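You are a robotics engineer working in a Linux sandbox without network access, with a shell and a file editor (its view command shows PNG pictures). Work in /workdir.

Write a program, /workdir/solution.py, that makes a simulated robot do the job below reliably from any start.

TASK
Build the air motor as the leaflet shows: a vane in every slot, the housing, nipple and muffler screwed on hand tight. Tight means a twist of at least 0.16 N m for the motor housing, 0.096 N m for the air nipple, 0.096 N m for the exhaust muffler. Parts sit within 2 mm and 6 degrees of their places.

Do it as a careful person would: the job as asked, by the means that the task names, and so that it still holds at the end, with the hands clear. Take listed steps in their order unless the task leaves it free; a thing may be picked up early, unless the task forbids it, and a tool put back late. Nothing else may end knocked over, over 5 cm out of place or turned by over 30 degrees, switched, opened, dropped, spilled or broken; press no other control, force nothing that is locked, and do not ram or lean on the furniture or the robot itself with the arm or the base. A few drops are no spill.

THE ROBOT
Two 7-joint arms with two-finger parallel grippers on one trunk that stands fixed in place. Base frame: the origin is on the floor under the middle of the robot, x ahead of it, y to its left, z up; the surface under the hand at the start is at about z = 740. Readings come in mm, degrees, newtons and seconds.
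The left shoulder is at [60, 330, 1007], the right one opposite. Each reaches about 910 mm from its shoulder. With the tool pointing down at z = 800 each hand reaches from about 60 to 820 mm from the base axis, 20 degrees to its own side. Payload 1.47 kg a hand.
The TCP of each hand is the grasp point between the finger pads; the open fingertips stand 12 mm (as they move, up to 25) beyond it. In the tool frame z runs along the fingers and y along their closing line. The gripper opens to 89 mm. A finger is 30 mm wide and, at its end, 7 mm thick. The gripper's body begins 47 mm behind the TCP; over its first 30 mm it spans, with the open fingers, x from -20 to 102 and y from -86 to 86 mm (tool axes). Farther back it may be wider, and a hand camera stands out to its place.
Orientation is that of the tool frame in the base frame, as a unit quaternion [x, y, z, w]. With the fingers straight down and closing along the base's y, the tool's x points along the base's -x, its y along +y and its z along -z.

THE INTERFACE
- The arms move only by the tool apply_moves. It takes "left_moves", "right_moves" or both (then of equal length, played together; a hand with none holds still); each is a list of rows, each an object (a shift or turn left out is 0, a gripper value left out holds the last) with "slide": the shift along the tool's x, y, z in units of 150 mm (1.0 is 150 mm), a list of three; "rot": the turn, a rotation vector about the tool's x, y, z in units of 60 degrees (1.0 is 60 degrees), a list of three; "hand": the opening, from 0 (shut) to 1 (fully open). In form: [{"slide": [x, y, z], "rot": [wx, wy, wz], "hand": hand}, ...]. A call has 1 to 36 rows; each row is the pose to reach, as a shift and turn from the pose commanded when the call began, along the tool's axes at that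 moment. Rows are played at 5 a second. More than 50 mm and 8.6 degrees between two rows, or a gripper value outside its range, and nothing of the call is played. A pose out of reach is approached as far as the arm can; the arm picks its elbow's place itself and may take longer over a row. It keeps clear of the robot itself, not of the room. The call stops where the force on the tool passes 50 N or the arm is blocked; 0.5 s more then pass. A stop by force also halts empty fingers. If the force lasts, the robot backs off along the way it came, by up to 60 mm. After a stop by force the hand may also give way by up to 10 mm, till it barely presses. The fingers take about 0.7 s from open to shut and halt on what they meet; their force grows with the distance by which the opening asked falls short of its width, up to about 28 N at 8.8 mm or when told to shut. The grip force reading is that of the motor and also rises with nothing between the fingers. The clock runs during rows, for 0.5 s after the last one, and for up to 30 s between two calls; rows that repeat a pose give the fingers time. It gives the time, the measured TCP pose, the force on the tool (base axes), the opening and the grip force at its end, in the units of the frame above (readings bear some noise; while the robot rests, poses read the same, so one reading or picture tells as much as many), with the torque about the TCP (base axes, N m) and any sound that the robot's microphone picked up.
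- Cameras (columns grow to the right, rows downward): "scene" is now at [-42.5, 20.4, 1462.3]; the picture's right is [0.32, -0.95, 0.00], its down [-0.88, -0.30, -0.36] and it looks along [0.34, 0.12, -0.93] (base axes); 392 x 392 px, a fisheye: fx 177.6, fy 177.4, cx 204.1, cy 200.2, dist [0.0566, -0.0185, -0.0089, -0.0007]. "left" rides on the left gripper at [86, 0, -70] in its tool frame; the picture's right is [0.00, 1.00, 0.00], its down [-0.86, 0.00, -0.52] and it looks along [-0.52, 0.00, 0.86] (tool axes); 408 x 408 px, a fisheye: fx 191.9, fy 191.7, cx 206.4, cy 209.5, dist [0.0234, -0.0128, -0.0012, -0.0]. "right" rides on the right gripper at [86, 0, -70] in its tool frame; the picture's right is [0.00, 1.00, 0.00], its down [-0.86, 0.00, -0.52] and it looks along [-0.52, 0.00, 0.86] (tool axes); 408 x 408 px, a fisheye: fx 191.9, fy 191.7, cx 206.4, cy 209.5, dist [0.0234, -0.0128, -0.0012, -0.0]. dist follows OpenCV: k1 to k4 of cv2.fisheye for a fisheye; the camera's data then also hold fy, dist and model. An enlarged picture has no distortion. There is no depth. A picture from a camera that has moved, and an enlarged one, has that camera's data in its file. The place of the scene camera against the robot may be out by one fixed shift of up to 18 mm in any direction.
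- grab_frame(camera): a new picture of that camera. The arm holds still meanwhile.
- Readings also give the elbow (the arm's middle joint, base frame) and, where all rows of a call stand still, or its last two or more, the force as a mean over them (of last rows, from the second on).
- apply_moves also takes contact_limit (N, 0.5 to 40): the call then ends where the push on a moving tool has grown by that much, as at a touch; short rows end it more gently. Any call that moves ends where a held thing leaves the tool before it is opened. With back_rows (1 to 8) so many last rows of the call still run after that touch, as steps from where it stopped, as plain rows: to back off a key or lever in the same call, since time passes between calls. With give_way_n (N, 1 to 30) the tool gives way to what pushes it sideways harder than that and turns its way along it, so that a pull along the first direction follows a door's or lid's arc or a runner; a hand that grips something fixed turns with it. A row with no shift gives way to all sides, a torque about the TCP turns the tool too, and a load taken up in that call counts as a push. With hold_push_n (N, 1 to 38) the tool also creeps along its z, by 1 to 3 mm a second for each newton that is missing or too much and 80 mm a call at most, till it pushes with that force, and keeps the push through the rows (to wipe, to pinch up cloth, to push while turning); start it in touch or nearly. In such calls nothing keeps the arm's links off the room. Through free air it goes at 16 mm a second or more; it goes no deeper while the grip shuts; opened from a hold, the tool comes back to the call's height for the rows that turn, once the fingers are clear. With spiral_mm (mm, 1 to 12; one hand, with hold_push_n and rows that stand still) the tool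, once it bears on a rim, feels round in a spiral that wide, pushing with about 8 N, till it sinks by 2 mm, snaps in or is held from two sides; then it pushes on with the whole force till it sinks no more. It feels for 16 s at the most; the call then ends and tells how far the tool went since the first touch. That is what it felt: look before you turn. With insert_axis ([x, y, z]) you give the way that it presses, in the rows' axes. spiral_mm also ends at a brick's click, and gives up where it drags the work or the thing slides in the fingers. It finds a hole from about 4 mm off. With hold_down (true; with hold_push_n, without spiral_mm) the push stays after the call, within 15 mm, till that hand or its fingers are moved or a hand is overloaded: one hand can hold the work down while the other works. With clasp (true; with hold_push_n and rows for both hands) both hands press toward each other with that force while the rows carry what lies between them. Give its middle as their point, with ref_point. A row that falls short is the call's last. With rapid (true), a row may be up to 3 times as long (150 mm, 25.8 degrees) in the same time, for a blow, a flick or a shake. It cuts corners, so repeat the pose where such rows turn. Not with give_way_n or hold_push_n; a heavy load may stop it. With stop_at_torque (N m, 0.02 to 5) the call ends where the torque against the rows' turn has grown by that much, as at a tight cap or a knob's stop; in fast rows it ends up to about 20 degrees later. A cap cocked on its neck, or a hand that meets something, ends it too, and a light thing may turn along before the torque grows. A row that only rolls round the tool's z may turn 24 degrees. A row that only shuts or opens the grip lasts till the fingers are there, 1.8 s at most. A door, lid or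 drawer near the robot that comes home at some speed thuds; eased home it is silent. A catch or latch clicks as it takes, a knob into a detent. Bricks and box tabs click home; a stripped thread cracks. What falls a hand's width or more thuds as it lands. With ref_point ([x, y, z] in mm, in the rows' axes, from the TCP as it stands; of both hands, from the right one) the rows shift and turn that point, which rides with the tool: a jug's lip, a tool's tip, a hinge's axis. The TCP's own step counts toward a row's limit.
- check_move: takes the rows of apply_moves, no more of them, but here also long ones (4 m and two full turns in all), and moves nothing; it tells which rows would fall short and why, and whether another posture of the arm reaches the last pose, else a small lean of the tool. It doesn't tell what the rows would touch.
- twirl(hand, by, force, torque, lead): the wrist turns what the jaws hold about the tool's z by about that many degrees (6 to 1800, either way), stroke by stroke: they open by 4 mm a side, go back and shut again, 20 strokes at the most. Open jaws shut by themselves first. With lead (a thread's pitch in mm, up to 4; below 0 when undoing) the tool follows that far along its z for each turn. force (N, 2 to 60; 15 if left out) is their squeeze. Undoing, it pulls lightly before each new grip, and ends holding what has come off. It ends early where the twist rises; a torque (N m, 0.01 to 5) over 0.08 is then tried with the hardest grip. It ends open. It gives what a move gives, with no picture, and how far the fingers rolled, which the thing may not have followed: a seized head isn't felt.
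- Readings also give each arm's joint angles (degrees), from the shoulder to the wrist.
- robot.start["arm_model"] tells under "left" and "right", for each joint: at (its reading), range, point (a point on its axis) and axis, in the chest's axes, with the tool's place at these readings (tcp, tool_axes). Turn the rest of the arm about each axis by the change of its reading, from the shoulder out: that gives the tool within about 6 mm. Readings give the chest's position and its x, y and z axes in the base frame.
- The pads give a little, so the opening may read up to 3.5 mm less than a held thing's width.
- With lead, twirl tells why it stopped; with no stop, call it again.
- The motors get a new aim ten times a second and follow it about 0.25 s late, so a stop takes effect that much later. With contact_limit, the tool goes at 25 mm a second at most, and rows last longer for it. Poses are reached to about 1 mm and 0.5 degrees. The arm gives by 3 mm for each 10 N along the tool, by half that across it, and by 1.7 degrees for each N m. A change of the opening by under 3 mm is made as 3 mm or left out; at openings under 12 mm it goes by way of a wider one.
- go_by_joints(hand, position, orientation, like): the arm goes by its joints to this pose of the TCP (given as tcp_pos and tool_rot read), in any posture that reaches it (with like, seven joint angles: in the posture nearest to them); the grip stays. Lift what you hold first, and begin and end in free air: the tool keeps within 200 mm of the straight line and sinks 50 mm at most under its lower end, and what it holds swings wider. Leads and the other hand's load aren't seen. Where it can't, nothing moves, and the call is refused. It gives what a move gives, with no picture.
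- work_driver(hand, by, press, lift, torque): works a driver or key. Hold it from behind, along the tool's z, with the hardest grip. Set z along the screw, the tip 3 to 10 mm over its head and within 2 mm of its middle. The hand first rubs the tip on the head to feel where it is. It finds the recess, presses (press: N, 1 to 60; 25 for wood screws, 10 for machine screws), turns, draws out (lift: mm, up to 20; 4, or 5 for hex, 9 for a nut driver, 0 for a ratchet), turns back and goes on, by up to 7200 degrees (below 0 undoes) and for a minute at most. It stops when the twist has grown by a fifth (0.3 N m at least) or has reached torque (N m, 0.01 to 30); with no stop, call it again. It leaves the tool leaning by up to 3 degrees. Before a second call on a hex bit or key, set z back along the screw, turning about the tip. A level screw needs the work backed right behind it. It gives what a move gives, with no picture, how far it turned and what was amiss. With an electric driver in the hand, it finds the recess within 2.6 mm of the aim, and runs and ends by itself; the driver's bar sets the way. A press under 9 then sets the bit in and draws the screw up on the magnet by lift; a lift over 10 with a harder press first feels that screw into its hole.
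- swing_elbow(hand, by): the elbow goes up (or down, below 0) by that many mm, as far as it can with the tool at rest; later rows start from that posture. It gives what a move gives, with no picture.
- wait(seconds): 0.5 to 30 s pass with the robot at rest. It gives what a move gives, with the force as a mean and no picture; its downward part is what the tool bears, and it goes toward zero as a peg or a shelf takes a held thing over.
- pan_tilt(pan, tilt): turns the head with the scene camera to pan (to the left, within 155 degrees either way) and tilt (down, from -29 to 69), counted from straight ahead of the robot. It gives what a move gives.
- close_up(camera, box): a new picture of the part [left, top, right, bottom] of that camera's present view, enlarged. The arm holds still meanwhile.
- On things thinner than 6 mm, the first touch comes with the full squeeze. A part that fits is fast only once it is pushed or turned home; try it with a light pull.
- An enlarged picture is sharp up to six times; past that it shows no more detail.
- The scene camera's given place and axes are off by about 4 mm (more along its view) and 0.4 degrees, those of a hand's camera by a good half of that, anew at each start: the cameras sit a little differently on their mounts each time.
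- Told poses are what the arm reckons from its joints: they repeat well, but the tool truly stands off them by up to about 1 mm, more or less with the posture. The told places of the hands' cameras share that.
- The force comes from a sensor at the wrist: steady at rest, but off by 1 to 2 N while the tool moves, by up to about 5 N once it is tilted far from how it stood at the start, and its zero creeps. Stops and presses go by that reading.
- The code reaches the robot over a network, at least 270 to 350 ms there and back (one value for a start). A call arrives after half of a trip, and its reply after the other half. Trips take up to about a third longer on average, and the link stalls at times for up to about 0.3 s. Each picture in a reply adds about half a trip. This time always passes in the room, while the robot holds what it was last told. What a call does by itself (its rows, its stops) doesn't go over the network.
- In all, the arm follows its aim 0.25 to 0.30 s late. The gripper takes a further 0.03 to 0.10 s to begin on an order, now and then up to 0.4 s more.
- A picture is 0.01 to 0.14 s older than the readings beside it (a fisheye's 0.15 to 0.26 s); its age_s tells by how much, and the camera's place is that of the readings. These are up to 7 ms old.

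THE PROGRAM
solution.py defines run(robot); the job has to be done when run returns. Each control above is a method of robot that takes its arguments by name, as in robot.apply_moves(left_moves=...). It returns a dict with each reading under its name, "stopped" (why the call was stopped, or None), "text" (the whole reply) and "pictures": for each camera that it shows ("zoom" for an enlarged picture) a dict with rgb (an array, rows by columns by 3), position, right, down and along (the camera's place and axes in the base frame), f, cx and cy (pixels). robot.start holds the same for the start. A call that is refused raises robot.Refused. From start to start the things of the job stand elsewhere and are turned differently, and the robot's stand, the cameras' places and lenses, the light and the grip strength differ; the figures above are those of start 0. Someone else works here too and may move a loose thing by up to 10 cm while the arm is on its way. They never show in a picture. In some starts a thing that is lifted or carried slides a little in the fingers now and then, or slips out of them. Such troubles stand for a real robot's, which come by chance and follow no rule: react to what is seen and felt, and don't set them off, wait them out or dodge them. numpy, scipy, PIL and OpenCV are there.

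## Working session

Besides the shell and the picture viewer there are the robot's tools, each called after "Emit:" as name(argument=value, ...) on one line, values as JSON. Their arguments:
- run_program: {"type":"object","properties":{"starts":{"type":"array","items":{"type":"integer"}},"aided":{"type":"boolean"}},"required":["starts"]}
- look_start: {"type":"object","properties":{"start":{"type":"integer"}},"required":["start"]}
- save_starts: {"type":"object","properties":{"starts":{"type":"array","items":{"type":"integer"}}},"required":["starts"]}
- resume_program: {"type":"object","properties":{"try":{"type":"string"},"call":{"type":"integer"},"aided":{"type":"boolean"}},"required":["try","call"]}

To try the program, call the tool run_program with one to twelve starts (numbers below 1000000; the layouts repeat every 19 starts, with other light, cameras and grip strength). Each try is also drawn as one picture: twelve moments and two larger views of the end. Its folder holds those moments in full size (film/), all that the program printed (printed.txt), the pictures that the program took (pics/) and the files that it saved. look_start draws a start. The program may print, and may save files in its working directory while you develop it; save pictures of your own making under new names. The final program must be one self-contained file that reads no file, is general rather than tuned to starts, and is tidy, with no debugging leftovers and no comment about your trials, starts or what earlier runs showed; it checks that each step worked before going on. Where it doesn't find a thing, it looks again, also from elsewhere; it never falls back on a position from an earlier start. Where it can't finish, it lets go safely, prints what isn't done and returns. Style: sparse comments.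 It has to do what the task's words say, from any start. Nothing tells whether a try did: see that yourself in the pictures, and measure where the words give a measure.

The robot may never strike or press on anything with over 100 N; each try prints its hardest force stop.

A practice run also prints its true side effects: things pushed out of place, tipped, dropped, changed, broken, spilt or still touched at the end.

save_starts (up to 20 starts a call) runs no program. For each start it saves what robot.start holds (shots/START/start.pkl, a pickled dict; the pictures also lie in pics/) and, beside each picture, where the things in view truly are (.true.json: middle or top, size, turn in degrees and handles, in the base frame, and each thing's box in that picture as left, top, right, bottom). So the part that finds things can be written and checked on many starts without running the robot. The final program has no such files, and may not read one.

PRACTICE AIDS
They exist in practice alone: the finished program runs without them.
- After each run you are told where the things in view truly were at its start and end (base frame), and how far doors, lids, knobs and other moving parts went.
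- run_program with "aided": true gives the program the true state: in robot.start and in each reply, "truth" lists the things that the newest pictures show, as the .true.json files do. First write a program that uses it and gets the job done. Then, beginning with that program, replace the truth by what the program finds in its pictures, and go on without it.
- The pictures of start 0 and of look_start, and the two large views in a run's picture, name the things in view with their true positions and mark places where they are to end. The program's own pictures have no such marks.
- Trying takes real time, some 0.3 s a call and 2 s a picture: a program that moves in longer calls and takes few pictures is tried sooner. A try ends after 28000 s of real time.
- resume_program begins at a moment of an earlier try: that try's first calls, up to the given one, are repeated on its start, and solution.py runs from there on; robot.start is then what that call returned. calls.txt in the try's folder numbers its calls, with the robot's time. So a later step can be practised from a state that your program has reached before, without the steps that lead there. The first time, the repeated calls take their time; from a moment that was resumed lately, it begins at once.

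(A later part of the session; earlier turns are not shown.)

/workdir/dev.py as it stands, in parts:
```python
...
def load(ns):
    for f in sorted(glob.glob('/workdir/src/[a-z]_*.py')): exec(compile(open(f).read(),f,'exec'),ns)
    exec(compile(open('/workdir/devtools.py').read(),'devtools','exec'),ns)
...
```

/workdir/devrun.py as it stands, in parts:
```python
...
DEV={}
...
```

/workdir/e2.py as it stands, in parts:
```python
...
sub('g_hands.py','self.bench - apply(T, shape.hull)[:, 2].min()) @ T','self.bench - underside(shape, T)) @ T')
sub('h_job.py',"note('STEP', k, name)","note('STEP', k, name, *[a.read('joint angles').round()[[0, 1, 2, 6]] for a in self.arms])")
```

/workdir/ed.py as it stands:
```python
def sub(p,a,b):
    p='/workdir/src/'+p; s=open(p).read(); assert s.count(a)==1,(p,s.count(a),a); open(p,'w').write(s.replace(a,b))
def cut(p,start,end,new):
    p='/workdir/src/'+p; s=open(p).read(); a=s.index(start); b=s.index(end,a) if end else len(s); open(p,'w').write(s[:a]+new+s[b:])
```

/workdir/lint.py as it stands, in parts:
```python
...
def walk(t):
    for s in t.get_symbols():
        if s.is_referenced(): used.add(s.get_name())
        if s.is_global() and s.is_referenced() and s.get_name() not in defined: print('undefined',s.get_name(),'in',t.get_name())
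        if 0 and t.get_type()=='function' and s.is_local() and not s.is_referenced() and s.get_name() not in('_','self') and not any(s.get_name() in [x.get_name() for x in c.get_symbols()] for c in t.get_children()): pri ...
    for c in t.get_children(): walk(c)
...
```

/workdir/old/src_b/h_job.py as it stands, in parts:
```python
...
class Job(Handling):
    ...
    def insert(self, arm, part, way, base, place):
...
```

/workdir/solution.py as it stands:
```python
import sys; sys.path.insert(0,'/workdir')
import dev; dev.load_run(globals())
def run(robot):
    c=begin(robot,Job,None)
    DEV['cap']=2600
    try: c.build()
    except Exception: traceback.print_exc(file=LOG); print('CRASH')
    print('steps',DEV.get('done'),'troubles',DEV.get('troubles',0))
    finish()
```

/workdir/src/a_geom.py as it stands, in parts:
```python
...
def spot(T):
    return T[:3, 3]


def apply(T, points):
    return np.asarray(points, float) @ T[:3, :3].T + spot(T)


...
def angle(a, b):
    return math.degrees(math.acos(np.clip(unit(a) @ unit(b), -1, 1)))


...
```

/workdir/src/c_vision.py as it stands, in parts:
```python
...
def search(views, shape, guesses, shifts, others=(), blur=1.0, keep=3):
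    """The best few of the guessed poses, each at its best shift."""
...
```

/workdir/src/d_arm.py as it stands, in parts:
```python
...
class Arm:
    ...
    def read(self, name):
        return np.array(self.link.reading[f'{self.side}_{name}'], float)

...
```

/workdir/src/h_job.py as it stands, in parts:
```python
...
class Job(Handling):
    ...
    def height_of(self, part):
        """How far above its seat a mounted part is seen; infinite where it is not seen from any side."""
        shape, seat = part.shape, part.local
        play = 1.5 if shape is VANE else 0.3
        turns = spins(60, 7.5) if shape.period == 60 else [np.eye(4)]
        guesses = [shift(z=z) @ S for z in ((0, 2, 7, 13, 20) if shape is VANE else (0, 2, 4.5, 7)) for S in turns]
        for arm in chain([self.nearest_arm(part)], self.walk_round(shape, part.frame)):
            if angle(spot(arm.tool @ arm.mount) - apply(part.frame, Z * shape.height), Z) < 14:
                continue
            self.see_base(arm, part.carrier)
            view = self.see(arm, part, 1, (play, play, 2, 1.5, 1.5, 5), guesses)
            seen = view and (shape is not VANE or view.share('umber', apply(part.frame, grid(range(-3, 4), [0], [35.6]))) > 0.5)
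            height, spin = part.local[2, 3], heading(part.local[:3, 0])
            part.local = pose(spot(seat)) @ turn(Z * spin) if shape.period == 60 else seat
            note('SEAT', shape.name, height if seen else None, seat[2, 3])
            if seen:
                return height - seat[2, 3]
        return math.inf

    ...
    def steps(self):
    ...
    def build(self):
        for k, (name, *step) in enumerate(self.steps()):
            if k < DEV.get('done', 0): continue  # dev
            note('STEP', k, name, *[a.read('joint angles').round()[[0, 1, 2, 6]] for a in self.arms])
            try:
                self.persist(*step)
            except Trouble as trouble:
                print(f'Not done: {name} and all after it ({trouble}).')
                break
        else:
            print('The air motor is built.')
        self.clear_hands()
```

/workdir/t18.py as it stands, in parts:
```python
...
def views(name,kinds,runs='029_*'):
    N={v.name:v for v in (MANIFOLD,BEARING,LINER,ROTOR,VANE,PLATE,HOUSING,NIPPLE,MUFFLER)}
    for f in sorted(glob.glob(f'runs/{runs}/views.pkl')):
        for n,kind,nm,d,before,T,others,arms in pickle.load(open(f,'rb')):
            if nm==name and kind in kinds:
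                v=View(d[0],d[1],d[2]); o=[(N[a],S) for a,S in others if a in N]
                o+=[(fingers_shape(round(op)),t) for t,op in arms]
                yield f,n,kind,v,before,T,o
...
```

View /workdir/pics/v.png

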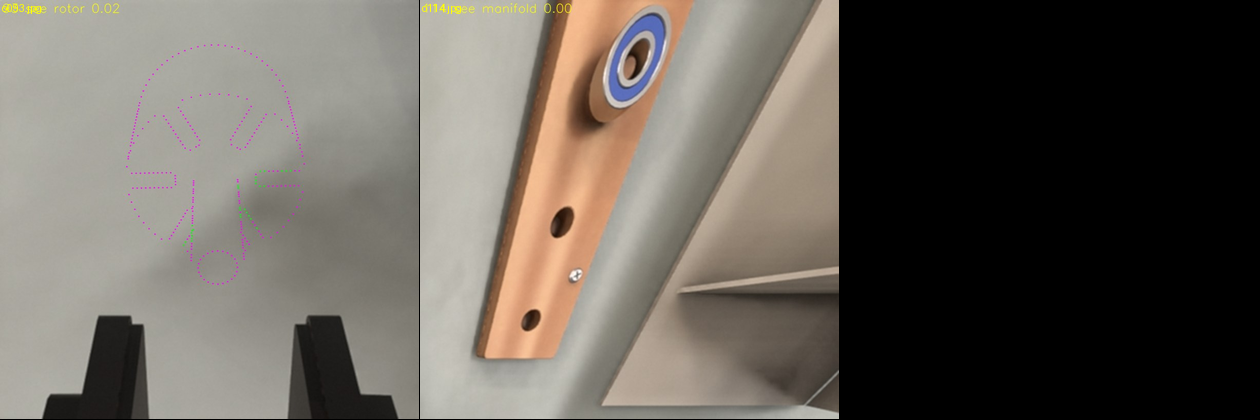

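```bash
cd /workdir && cat dev.py && cat > e5.py <<'E'
from ed import *
sub('h_job.py','''            if angle(spot(arm.tool @ arm.mount) - apply(part.frame, Z * shape.height), Z) < 14:
                continue
''','''            sight = apply(part.frame, Z * shape.height) - spot(arm.tool @ arm.mount)
            if angle(sight, -Z) < 14 or norm(sight) > 260 or angle(sight, (arm.tool @ arm.mount)[:3, 2]) > 55:
                continue
''')
sub('h_job.py','''        """How far above its seat a mounted part is seen; infinite where it is not seen from any side."""''',
'''        """How far above its seat a mounted part is seen, close by and at a slant; infinite where no side shows it."""''')
E
python3 e5.py; cat > final.py <<'E'
"""writes the self-contained program"""
import ast,glob,sys,re
src=''.join(open(f).read() for f in sorted(glob.glob('/workdir/src/*.py')))
lines=src.split('\n'); drop=set()
for n in ast.walk(ast.parse(src)):
    if isinstance(n,ast.Expr) and isinstance(n.value,ast.Call) and getattr(n.value.func,'id','')=='note': drop|=set(range(n.lineno-1,n.end_lineno))
out='\n'.join(l for k,l in enumerate(lines) if k not in drop and not l.endswith('# dev')).rstrip('\n')
out=out.replace('for k, (name, *step) in enumerate(self.steps()):','for name, *step in self.steps():')
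out+='\n\n\ndef run(robot):\n    Job(robot).build()\n'
ast.parse(out); assert not re.search(r'\b(note|show|DEV)\b[(.\[]',out)
open(sys.argv[1] if len(sys.argv)>1 else '/workdir/solution.py','w').write(out); print(out.count('\n'),'lines')
E
python3 final.py pics/final_try.py; python3 -m pyflakes pics/final_try.py 2>&1 | head; python3 - <<'E'
import pickle,glob,numpy as np
import sys; sys.path.insert(0,'/workdir')
import dev; dev.load(globals())
# geometry of the seat looks so far
for f in sorted(glob.glob('/workdir/runs/041*/views.pkl')):
    out=[]
    for n,kind,nm,d,before,T,others,arms in pickle.load(open(f,'rb')):
        if kind=='see' and before[2,3]>752 and nm not in('manifold',):
            sh=[v for v in (BEARING,LINER,ROTOR,VANE,PLATE,HOUSING,NIPPLE,MUFFLER) if v.name==nm][0]
            if nm=='rotor' and any(o[0]=='rotor' for o in out): continue
            s=apply(before,Z*sh.height)-spot(d[1]); out.append((nm,round(angle(s,-Z)),round(norm(s)),round(angle(s,d[1][:3,2]))))
    print(out)
E
```

```text
"""development helpers: load src pieces into a namespace, draw fits"""
import glob,pickle,sys,os
def source():
    return ''.join(open(f).read() for f in sorted(glob.glob('/workdir/src/[a-z]_*.py')))
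def load(ns):
    for f in sorted(glob.glob('/workdir/src/[a-z]_*.py')): exec(compile(open(f).read(),f,'exec'),ns)
    exec(compile(open('/workdir/devtools.py').read(),'devtools','exec'),ns)
def load_run(ns):
    load(ns); exec(compile(open('/workdir/devrun.py').read(),'devrun','exec'),ns)
1874 lines
python3.13: No module named pyflakes
[('bearing', 33, 160, 2), ('bearing', 31, 169, 1), ('liner', 37, 150, 4), ('liner', 15, 335, 21), ('rotor', 30, 149, 4), ('vane', 32, 175, 2), ('vane', 34, 175, 3), ('vane', 33, 175, 2), ('vane', 34, 174, 2), ('vane', 32, 178, 2), ('vane', 34, 172, 3), ('end plate', 32, 164, 1), ('bearing', 33, 160, 2), ('bearing', 31, 169, 0), ('housing', 37, 145, 6), ('housing', 36, 146, 5), ('nipple', 71, 143, 3), ('nipple', 36, 148, 5), ('muffler', 71, 143, 3), ('muffler', 36, 149, 5)]
[('bearing', 34, 156, 3), ('bearing', 32, 163, 1), ('liner', 37, 144, 6), ('rotor', 38, 140, 7), ('vane', 35, 173, 3), ('vane', 34, 175, 2), ('vane', 35, 172, 3), ('vane', 35, 172, 3), ('vane', 34, 172, 2), ('vane', 29, 163, 2), ('vane', 43, 198, 38), ('end plate', 33, 163, 2), ('bearing', 34, 155, 3), ('bearing', 32, 164, 1), ('housing', 40, 135, 9), ('housing', 38, 140, 7), ('nipple', 69, 138, 4), ('nipple', 38, 141, 7), ('muffler', 71, 144, 3), ('muffler', 38, 143, 6)]
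[('bearing', 33, 157, 2), ('bearing', 32, 164, 1), ('liner', 37, 139, 5), ('rotor', 38, 142, 6), ('vane', 34, 164, 3), ('vane', 33, 169, 2), ('vane', 34, 165, 3), ('vane', 34, 165, 3), ('vane', 35, 168, 4), ('vane', 29, 156, 3), ('vane', 42, 199, 62), ('end plate', 33, 151, 1), ('bearing', 34, 157, 3), ('bearing', 33, 161, 1), ('housing', 38, 133, 7), ('housing', 37, 136, 5), ('nipple', 70, 134, 3), ('nipple', 37, 137, 5), ('muffler', 76, 131, 1), ('muffler', 36, 139, 5)]
```

```bash
cd /workdir && ls && wc -l src/* && cat final.py && cat full.py
```

```text
__pycache__
cal.py
dev.py
devrun.py
devtools.py
drops.py
e1.py
e2.py
e3.py
e4.py
e5.py
ed.py
fake.py
final.py
full.py
kin.py
layouts.py
lib0.py
lint.py
mont.py
old
par.sh
pics
runs
seats.py
shots
solution.py
src
start0
t1.py
t10.py
t11.py
t12.py
t13.py
t14.py
t15.py
t16.py
t17.py
t18.py
t19.py
t2.py
t20.py
t21.py
t22.py
t23.py
t24.py
t25.py
t26.py
t27.py
t28.py
t29.py
t3.py
t4.py
t5.py
t6.py
t7.py
t8.py
t9.py
tr.sh
   83 src/a_geom.py
  197 src/b_shapes.py
  193 src/c_vision.py
  177 src/c_zfind.py
  218 src/d_arm.py
  331 src/e_cell.py
  150 src/f_plan.py
  263 src/g_hands.py
  283 src/h_job.py
 1895 total
"""writes the self-contained program"""
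import ast,glob,sys,re
src=''.join(open(f).read() for f in sorted(glob.glob('/workdir/src/*.py')))
lines=src.split('\n'); drop=set()
for n in ast.walk(ast.parse(src)):
    if isinstance(n,ast.Expr) and isinstance(n.value,ast.Call) and getattr(n.value.func,'id','')=='note': drop|=set(range(n.lineno-1,n.end_lineno))
out='\n'.join(l for k,l in enumerate(lines) if k not in drop and not l.endswith('# dev')).rstrip('\n')
out=out.replace('for k, (name, *step) in enumerate(self.steps()):','for name, *step in self.steps():')
out+='\n\n\ndef run(robot):\n    Job(robot).build()\n'
ast.parse(out); assert not re.search(r'\b(note|show|DEV)\b[(.\[]',out)
open(sys.argv[1] if len(sys.argv)>1 else '/workdir/solution.py','w').write(out); print(out.count('\n'),'lines')
import sys; sys.path.insert(0,'/workdir')
import dev; dev.load_run(globals())
def run(robot):
    c=begin(robot,Job,None)
    DEV['cap']=2600
    try: c.build()
    except Exception: traceback.print_exc(file=LOG); print('CRASH')
    print('steps',DEV.get('done'),'troubles',DEV.get('troubles',0))
    finish()
```

```bash
cd /workdir && cat src/a_geom* src/b_shapes* src/c_vision*
```

```text
"""Builds the air motor with two arms, guided by edge models of the parts in the hand cameras."""
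import math
from collections import namedtuple
from contextlib import suppress
from functools import cached_property, lru_cache, reduce
from itertools import chain, product

import cv2
import numpy as np
from scipy.spatial.transform import Rotation

inv = np.linalg.inv
norm = np.linalg.norm
X, Y, Z = np.eye(3)


class Trouble(Exception):
    """A step did not work and may be tried again."""


class Impasse(Trouble):
    """There is no use in trying again."""


# ---------------------------------------------------------------- poses (4 x 4, mm and degrees)

def pose(p=(0, 0, 0), R=np.eye(3)):
    T = np.eye(4)
    T[:3, :3], T[:3, 3] = R, p
    return T


def shift(x=0.0, y=0.0, z=0.0):
    return pose((x, y, z))


def turn(vector):
    return pose(R=cv2.Rodrigues(np.radians(np.asarray(vector, float)))[0])


def turn_of(T):
    return Rotation.from_matrix(T[:3, :3]).as_rotvec(degrees=True)


def spot(T):
    return T[:3, 3]


def apply(T, points):
    return np.asarray(points, float) @ T[:3, :3].T + spot(T)


def unit(v):
    return v / (norm(v, axis=-1, keepdims=True) + 1e-12)


def angle(a, b):
    return math.degrees(math.acos(np.clip(unit(a) @ unit(b), -1, 1)))


def heading(v):
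    return math.degrees(math.atan2(v[1], v[0]))


def tilt(T):
    return angle(T[:3, 2], Z)


def wrap(degrees, period=360):
    return (degrees + period / 2) % period - period / 2


def aim(yaw=0.0, pitch=0.0):
    """Tool turned downward; at yaw 0 the camera is on the -x side and pitch leans the fingers to +x."""
    return turn(Z * yaw) @ turn(Y * (180 - pitch))


def yaw_of(tool):
    return heading(tool[:3, 1]) - 90


def grid(*axes):
    return np.stack(np.meshgrid(*axes, indexing='ij'), -1).reshape(-1, len(axes))


# ---------------------------------------------------------------- shapes

def largest(*values):
    return reduce(np.maximum, values)


class Shape:
    """A thing in its own frame: solids for sight lines and clearance, edges for finding it in pictures."""

    def __init__(self, name, height=0.0, radius=0.0, period=360):
        self.name, self.height, self.radius, self.period = name, height, radius, period
        self.solids, self.flanks, self.edges = [], [], []

    def tube(self, r, z0, z1, bore=-99, x=0.0, bore_x=0.0, outlined=True):
        self.solids.append(lambda a, b, c: largest(np.hypot(a - x, b) - r, bore - np.hypot(a - bore_x, b), z0 - c, c - z1))
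        if outlined:
            self.flanks.append((x, r, z0, r, z1))
        return self

    def lathe(self, *profile):
        radii, levels = zip(*profile)
        self.solids.append(lambda a, b, c: largest(np.hypot(a, b) - np.interp(c, levels, radii), levels[0] - c, c - levels[-1]))
        self.flanks += [(0, *low, *high) for low, high in zip(profile, profile[1:])]
        for k, (r, z) in enumerate(profile):
            if r > min(radii) or k in (0, len(profile) - 1):
                self.ring(z, r)
        return self

    def block(self, xs, ys, zs):
        self.solids.append(lambda a, b, c: largest(xs[0] - a, a - xs[1], ys[0] - b, b - ys[1], zs[0] - c, c - zs[1]))
        return self

    def hexagon(self, across, z0, z1, levels):
        self.solids.append(lambda a, b, c: largest(np.maximum(abs(b), abs(a) * 0.866 + abs(b) * 0.5) - across / 2,
                                                   z0 - c, c - z1))
        corners = [turn(Z * 60 * k)[:3, 0] * across / math.sqrt(3) for k in range(7)]
        for a, b in zip(corners, corners[1:]):
            for z in levels:
                self.line(a + Z * z, b + Z * z)
            self.line(a + Z * z0, a + Z * z1)
        return self

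    def ring(self, z, *radii, x=0.0):
        for r in radii:
            a = np.linspace(0, 2 * np.pi, int(14 + 3 * r), endpoint=False)
            self.edges.append(np.c_[x + r * np.cos(a), r * np.sin(a), z + 0 * a, -np.sin(a), np.cos(a), 0 * a])
        return self

    def line(self, a, b, step=1.3):
        self.edges.append(line(a, b, step))
        return self

    @cached_property
    def hull(self):
        return np.vstack(self.edges)[:, :3]

    def distance(self, points):
        return reduce(np.minimum, [solid(*np.moveaxis(points, -1, 0)) for solid in self.solids])

    def outline(self, eye):
        """Points and directions of all edges, with the flanks of round solids as seen from eye."""
        rows = list(self.edges)
        for x, r0, z0, r1, z1 in self.flanks:
            d = eye - X * x
            lean = (r0 + (r1 - r0) * (d[2] - z0) / (z1 - z0)) / (norm(d[:2]) + 1e-6)
            for side in (-1, 1) if abs(lean) < 0.9 else ():
                out = turn(Z * (heading(d) + side * math.degrees(math.acos(lean))))[:3, 0]
                rows.append(line(X * x + out * r0 + Z * z0, X * x + out * r1 + Z * z1, 0.7 + r0 / 15))
        return np.vstack(rows)


def line(a, b, step):
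    a, b = np.array(a, float), np.array(b, float)
    n = max(1, int(norm(b - a) / step))
    along = (np.arange(n)[:, None] + 1) / (n + 1)
    return np.c_[a + along * (b - a), np.tile(unit(b - a), (n, 1))]


# Heights above the manifold's foot; its x axis points to the dowel pin and the red IN port.
DECK, BOSS, ROTOR_SEAT, PIN_TOP, PIN_X, PORT_X = 22.0, 34.0, 26.6, 74.8, 24.65, 66.15


def manifold_shape():
    s = Shape('manifold', BOSS, 86).block((-82, 82), (-33, 33), (0, DECK))
    s.tube(29, DECK, BOSS, bore=13.1, outlined=False).tube(1.9, BOSS, PIN_TOP, x=PIN_X)
    s.ring(BOSS - 0.35, 28.62, 14.2)
    for k in (-1, 1):
        s.ring(DECK, 13.15, 7.9, x=k * PORT_X)
        s.line((-77, k * 32.85, DECK), (77, k * 32.85, DECK), 2.5).line((k * 81.9, -28, DECK), (k * 81.9, 28, DECK), 2.5)
    return s


def rotor_shape():
    s = Shape('rotor', 79.5, 20, 60).tube(5, 0, 7.6, outlined=False).tube(20, 7.6, 43.1).tube(4.9, 43.1, 78.3)
    s.ring(79.5, 3.6).ring(7.8, 19.95).ring(0, 4.2)
    for k in range(6):
        T = turn(Z * 60 * k)
        s.line(*apply(T, [(9, -1.85, 43.05), (9, 1.85, 43.05)]), 0.9)
        for y in (-1.85, 1.85):
            s.line(*apply(T, [(9, y, 43.05), (19.6, y, 43.05)]), 1.0)
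        a = np.radians(np.linspace(10, 50, 8) + 60 * k)
        s.edges.append(np.c_[19.93 * np.cos(a), 19.93 * np.sin(a), 43.05 + 0 * a, -np.sin(a), np.cos(a), 0 * a])
    return s


def vane_shape():
    s = Shape('vane', 35.6, 5.2, 180).block((-5, 5), (-1.5, 1.5), (0, 35.6))
    for k, z in product((-1, 1), (0, 35.6)):
        s.line((-5, 1.5 * k, z), (5, 1.5 * k, z), 0.9).line((5 * k, -1.5, z), (5 * k, 1.5, z), 0.5)
    for x, y in product((-5, 5), (-1.5, 1.5)):
        s.line((x, y, 0), (x, y, 35.6))
    return s


def fitting_shape(name, *top):
    s = Shape(name, top[-1][1], 10, 60).lathe((5.1, 0), (6.2, 1.2), (6.2, 8.8)).lathe(*top)
    return s.hexagon(17.05, 8.8, 20.1, (9.67, 19.35))


def rack_shape(long, wide, high):
    s = Shape('rack', high, long + 5, 180).block((-wide, wide), (-long, long), (0, high))
    for k in (-1, 1):
        s.line((k * wide, -long, high), (k * wide, long, high), 4).line((-wide, k * long, high), (wide, k * long, high))
    return s


def stand_shape(setback, lean):
    """The room that a leaflet stand takes behind the front edge of its foot."""
    s = Shape('stand', 0, 500).line((0, -150, 0), (0, 150, 0), 3).block((0, 200), (-260, 260), (0, 4))
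    s.solids.append(lambda a, b, c: largest((setback + lean * c - a) / math.hypot(1, lean), abs(b) - 260, c - 270))
    return s


MANIFOLD = manifold_shape()
BEARING = (Shape('bearing', 8, 13, 0).tube(13, 0, 8, bore=5)
           .ring(8, 12.71, 11.04, 6.92, 5.26).ring(0.23, 13).ring(0, 11.04, 6.92, 5.26))
LINER = (Shape('liner', 36, 29.1).tube(29.05, 0, 36, bore=23.4, bore_x=-3.06).ring(36, 2.69, x=PIN_X)
         .ring(35.84, 29.05).ring(35.62, 23.42, x=-3.06).ring(0.16, 29.05).ring(0.38, 23.42, x=-3.06))
ROTOR = rotor_shape()
VANE = vane_shape()
PLATE = (Shape('end plate', 14.2, 29.1).tube(29, 0, 6, bore=5.4, outlined=False)
         .tube(17, 6, 13.4, bore=13.1).tube(16.3, 13, 14.2, bore=14.1, outlined=False)
         .ring(5.71, 29.07).ring(6, 5.9).ring(14.3, 16.21, 14.18).ring(6, 2.68, x=PIN_X).ring(0.35, 29.05, 5.9))
HOUSING = (Shape('housing', 69.3, 32.4, 60).tube(32.35, 0, 56.8).hexagon(44.45, 56.8, 69.3, (69.3,))
           .ring(69.3, 6.49).ring(56.8, 32.39).ring(1, 32.35).ring(0, 29.6))
NIPPLE = fitting_shape('nipple', (6, 20.1), (6, 27.1), (4, 29.1), (4, 32.1), (5.85, 34.1), (5.85, 37.1), (4, 39.1), (4, 44.1))
MUFFLER = fitting_shape('muffler', (7.75, 20.1), (6.2, 39.8), (4.5, 42.1))
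VANE_RACK = rack_shape(115, 19.7, 16.5)
BEARING_RACK = rack_shape(135.3, 28.1, 15)
RACK_PLACES = {VANE_RACK: [(VANE, shift(y=y, z=3.9)) for y in range(-90, 91, 36)],
               BEARING_RACK: [(BEARING, shift(y=y, z=24)) for y in (42.5, -13.5)]}
LEAFLET = stand_shape(0, 0.24)
LEAFLET_BACK = stand_shape(16, 0.3)


def tip(opening):
    """How far the fingertips stand beyond the TCP."""
    return math.sqrt(55 ** 2 - (opening / 2 - 9.03) ** 2) - 29.84


def open_fingers_shape():
    s = Shape('fingers')
    for k in (-1, 1):
        s.line((-13.5, 44.06 * k, -16), (-13.5, 44.06 * k, 6)).line((-9, 44.06 * k, 10), (9, 44.06 * k, 10))
        s.line((17.5, 50.44 * k, -6), (17.5, 50.44 * k, 5)).line((9.5, 57.3 * k, -17), (9.5, 57.3 * k, -5))
        s.line((16.2, 46.2 * k, 9.35), (16.2, 49.9 * k, 9.35), 0.4)
    return s


OPEN_FINGERS = open_fingers_shape()


@lru_cache(maxsize=None)
def fingers_shape(opening):
    s, h, end = Shape('fingers', 0, 110), opening / 2, tip(opening)
    s.solids.append(lambda a, b, c: largest(np.hypot(np.maximum(abs(a) - 14, 0), np.maximum(c - end + 3, 0)) - 3,
                                            h - abs(b), abs(b) - h - 6))
    s.solids.append(lambda a, b, c: largest(abs(a) - 9.5, h + 5 - abs(b), abs(b) - h - 13, c - end + 8))
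    return s


@lru_cache(maxsize=None)
def hand_points(opening):
    """The surface of fingers, links, gripper body, camera and wrist in the tool frame."""
    h, end, span = opening / 2, tip(opening), np.linspace
    corner = [(k * (13.9 + 2.6 * math.cos(a)), end - 2.6 + 2.6 * math.sin(a)) for k in (-1, 1) for a in span(0, np.pi / 2, 5)]
    plate = np.r_[corner, grid(span(-9, 9, 7), [end]), grid(span(-16.5, 16.5, 11), end - span(5, 38, 11))]
    side = np.vstack([np.insert(plate, 1, y, 1) for y in (h, h + 6)]
                     + [grid(span(-9.5, 9.5, 5), [h + 13], end - span(8, 40, 9)),
                        grid(span(-18, 18, 4), span(h, h + 20, 4), [end - 40]),
                        grid(span(-18, 18, 4), span(8, 57 + 0.33 * opening, 9), [-24, -38])])
    a = span(0, 2 * np.pi, 24, endpoint=False)
    wrist = [np.c_[48 * np.cos(a), 48 * np.sin(a), z + 0 * a] for z in span(-110, -290, 8)]
    return np.vstack([side, side * [1, -1, 1], grid(span(-21, 21, 5), span(-55, 55, 11), [-47, -75, -100]),
                      grid(span(30, 103, 7), span(-25, 25, 5), [-47, -75, -100]), *wrist])


# ---------------------------------------------------------------- pictures

SIGHT = 0.8 + 160 * np.linspace(0, 1, 60) ** 1.6
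SIGHT_GAP = np.minimum(SIGHT / 4 - 0.5, 0.8)


class View:
    """An enlarged picture with its camera's pose."""

    def __init__(self, picture, camera, fingers=()):
        self.rgb, self.camera, self.fingers = picture['rgb'], camera, fingers
        self.f, self.centre = picture['f'], np.array([picture['cx'], picture['cy']])
        self.size = self.rgb.shape[0]
        self.image = cv2.GaussianBlur(self.rgb.astype(np.float32), (0, 0), 0.8)
        gx, gy = (cv2.Sobel(self.image, cv2.CV_32F, *d) / 8 for d in ((1, 0), (0, 1)))
        self.slope = np.sqrt((gx * gx + gy * gy).sum(2))
        self.grain = max(0.6, float(np.percentile(self.slope, 30)))
        doubled = np.dstack([(gx * gx - gy * gy).sum(2), 2 * (gx * gy).sum(2)])
        self.flow = doubled / (self.slope ** 2 + (4 * self.grain) ** 2)[..., None]
        self.flows = {0: self.flow}

    def project(self, points):
        Q = (points - spot(self.camera)) @ self.camera[:3, :3]
        return self.centre + self.f * Q[..., :2] / np.maximum(Q[..., 2:], 1)

    def on_level(self, pixels, z):
        rays = np.insert((pixels - self.centre) / self.f, 2, 1, -1) @ self.camera[:3, :3].T
        return spot(self.camera) + rays * (z - self.camera[2, 3]) / np.minimum(rays[..., 2:], -0.05)

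    def scale(self, point):
        """Pixels per mm at a point."""
        return self.f / max(30, (point - spot(self.camera)) @ self.camera[:3, 2])

    def shows(self, pixels, margin=3):
        return ((pixels > margin) & (pixels < self.size - 1 - margin)).all(-1)

    @cached_property
    def colours(self):
        """How much each pixel has of each colour, judged against the grey of the bench."""
        logs = np.log(self.image + 6)
        grey = np.ptp(logs, axis=2) < 0.35
        r, g, b = np.moveaxis(logs - (np.median(logs[grey], 0) if grey.any() else 0), 2, 0)
        plain = cv2.erode((abs(r - b) < 0.3).astype(np.uint8), np.ones((5, 5)))
        steel = np.clip(self.slope / (10 * self.grain) - 0.4, 0, 1) * plain
        masks = {'red': (r - g > 0.2) & (r - g > 2 * (g - b)), 'steel': steel, 'blue and steel': (b - r > 0.18) + 0.6 * steel,
                 'brass': (g - b > 0.25) & (r - g < 0.7),
                 'brown': (r - b > 0.3) & (r - g > 0.12) & (r - g < 2.5 * (g - b) + 0.3),
                 'umber': (r - g > 0.37) & (abs(g - b - 0.7 * (r - g)) < 0.4 * (r - g)),
                 'bright': np.clip(2.5 * g, 0, 1) * plain, 'dark': np.clip(-1.5 * g - 0.2, 0, 1) * plain}
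        return {name: mask.astype(np.float32) for name, mask in masks.items()}

    @cached_property
    def mask(self):
        """1 for the pixels that searches go by: those that no finger covers."""
        mask = np.ones(self.slope.shape, np.uint8)
        for points in self.fingers:
            cv2.fillConvexPoly(mask, cv2.convexHull(self.project(points).astype(np.int32)), 0)
        return cv2.erode(mask, np.ones((9, 9)))

    def discount(self, things):
        """Blanks the edges that the things account for."""
        for shape, T in things:
            for pixel in self.project(apply(T, self.edges(shape, T, things)[:, :3])).astype(int).tolist():
                cv2.circle(self.mask, pixel, round(1.2 * self.scale(spot(T))), 0, -1)
        self.flows = {0: self.flow * self.mask[..., None]}

    def share(self, colour, points):
        """The share of the points that have the colour."""
        pixels = self.project(np.asarray(points))[None]
        return float((sample(self.colours[colour], pixels) * self.shows(pixels)).mean())

    def blurred_flow(self, blur):
        blur = round(blur * 2) / 2
        if blur not in self.flows:
            self.flows[blur] = cv2.GaussianBlur(self.flow * self.mask[..., None], (0, 0), blur)
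        return self.flows[blur]

    def unhidden(self, points, things, gap=SIGHT_GAP):
        """Which points have a free line of sight past the things."""
        sight = points[:, None] + unit(spot(self.camera) - points)[:, None] * SIGHT[:, None]
        clear = np.ones(len(points), bool)
        for shape, T in things:
            near = clear & (norm(points - spot(T), axis=1) < shape.radius + shape.height + SIGHT[-1])
            if near.any() and shape.solids:
                clear[near] = (shape.distance(apply(inv(T), sight[near])) > gap).all(1)
        return clear

    def edges(self, shape, T, others=(), most=9999):
        """The shape's edge points (and directions) that nothing hides; of those that coincide, only one."""
        rows = shape.outline(apply(inv(T), spot(self.camera)))
        stride = 1 + len(rows) // most
        rows = rows[::stride]
        rows = rows[self.shows(self.project(apply(T, rows[:, :3])), -20)]
        rows = rows[self.unhidden(apply(T, rows[:, :3]), [(shape, T)], -0.25)]
        cells = np.round(self.project(apply(T, rows[:, :3])) / (0.8 * stride * self.scale(spot(T))))
        rows = rows[np.unique(cells @ (1, 9999), return_index=True)[1]]
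        return rows[self.unhidden(apply(T, rows[:, :3]), others)]

    def trace(self, rows, T):
        """Edge points in the base frame, their pixels and the edges' normals in the picture."""
        points = apply(T, rows[:, :3])
        pixels = self.project(points)
        along = unit(self.project(points + 0.1 * rows[:, 3:] @ T[:3, :3].T) - pixels)
        return points, pixels, along[:, ::-1] * [1, -1]

    def nearest_edges(self, pixels, normals, reach):
        """Offset along each normal to the best edge in reach, and whether there is one."""
        steps = np.arange(-math.ceil(reach) - 1, math.ceil(reach) + 1.1, 0.5)
        across = pixels[:, None] + steps[:, None] * normals[:, None]
        along = (normals[:, ::-1] * [1, -1])[:, None]
        profile = sum(sample(self.image, across + k * along) for k in (-2, -1, 0, 1, 2)) / 5
        g, steps = norm(profile[:, 2:] - profile[:, :-2], axis=2), steps[2:-2]
        a, b, c = g[:, :-2], g[:, 1:-1], g[:, 2:]
        worth = np.where((b > a) & (b >= c) & (b > 2.5 * self.grain), np.sqrt(b) * np.exp(-(steps / reach) ** 2), 0)
        best = np.arange(len(pixels)), worth.argmax(1)
        a, b, c = a[best], b[best], c[best]
        offsets = steps[best[1]] + 0.25 * (a - c) / np.minimum(a - 2 * b + c, -1e-6)
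        return offsets, (worth[best] > 0) & self.shows(pixels)

    def match(self, rows, T, shifts=np.zeros((1, 3)), blur=0.0):
        """How well the picture's edges run along the model's (-1 to 1), for each shift of it."""
        points, _, normals = self.trace(rows, T)
        pixels = self.project(points + shifts[:, None])
        doubled = np.c_[normals[:, 0] ** 2 - normals[:, 1] ** 2, 2 * normals.prod(1)]
        return ((sample(self.blurred_flow(blur), pixels) * doubled).sum(2) * self.shows(pixels)).mean(1)


def sample(image, pixels):
    pixels = pixels.astype(np.float32)
    return cv2.remap(image, pixels[..., 0], pixels[..., 1], cv2.INTER_LINEAR, borderMode=cv2.BORDER_REPLICATE)


def fit(views, shape, T, spread, others=(), reach=2.0, prior=None, axes=np.eye(3)):
    """Pose that lays the shape's edges on the pictures' edges, and how well they agree.

    spread says how far (along and about the given axes) the shape's middle may lie from the prior pose."""
    prior = T if prior is None else prior
    middle = Z * shape.height / 2
    frame = np.kron(np.eye(2), axes)
    stiffness = frame @ np.diag(1 / np.square(spread)) @ frame.T
    for k, part in enumerate((1, 0.7, 0.5, 0.35, 0.25, 0.15, 0, 0)):
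        if k in (0, 3, 6):
            seen = [(view, view.edges(shape, T, others)) for view in views]
            seen = [(view, rows) for view, rows in seen if len(rows) > 8]
        if not seen:
            return T, 0.0
        centre, slopes, misses, widths = apply(T, middle), [], [], []
        for view, rows in seen:
            points, pixels, normals = view.trace(rows, T)
            width = float(np.clip(part * reach * view.scale(centre), 2, 30))
            offsets, found = view.nearest_edges(pixels, normals, width)
            g = np.stack([((view.project(points + 0.01 * e) - pixels) * normals).sum(1) * 100 for e in np.eye(3)], 1)
            slopes.append(np.c_[g, np.radians(np.cross(points - centre, g))][found])
            misses.append(offsets[found])
            widths.append(np.full(found.sum(), width / 3))
        J, miss, width = np.vstack(slopes), np.concatenate(misses), np.concatenate(widths)
        off = np.r_[centre - apply(prior, middle), turn_of(T @ inv(prior))]
        step = np.zeros(6)
        for _ in range(4):
            weight = 25 / (len(miss) + 30) / (1 + ((miss - J @ step) / width) ** 2)
            step = np.linalg.solve(J.T @ (weight[:, None] * J) + stiffness, J.T @ (weight * miss) - stiffness @ off)
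        T = pose(centre + step[:3]) @ turn(step[3:]) @ pose(-centre) @ T
    return T, float(np.mean([view.match(rows, T)[0] for view, rows in seen]))


def best_fit(fits):
    return max(fits, key=lambda item: item[1])


def search(views, shape, guesses, shifts, others=(), blur=1.0, keep=3):
    """The best few of the guessed poses, each at its best shift."""
    found = []
    for T in guesses:
        seen = [(view, view.edges(shape, T, others, 250)) for view in views]
        scores = [view.match(rows, T, shifts, blur * view.scale(spot(T))) * math.sqrt(len(rows))
                  for view, rows in seen if len(rows) > 12]
        if scores:
            found.append((sum(scores).max(), pose(shifts[sum(scores).argmax()]) @ T))
    return [T for _, T in sorted(found, key=lambda item: -item[0])[:keep]]


def disc(radius, step):
    points = grid(*[np.arange(-(radius // step), radius // step + 1) * step] * 2, [0])
    return points[norm(points, axis=1) <= radius]


def locate(view, shape, guesses, radius, spread, others=()):
    """Pose and score of a shape that stands within radius of one of the guesses."""
    step = max(0.6, radius / 14)
    starts = search([view], shape, guesses, disc(radius, step), others, step / 2) + guesses[:1]
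    return best_fit([fit([view], shape, T, spread, others, 0.6 + step) for T in starts] + [(guesses[0], 0.0)])
```

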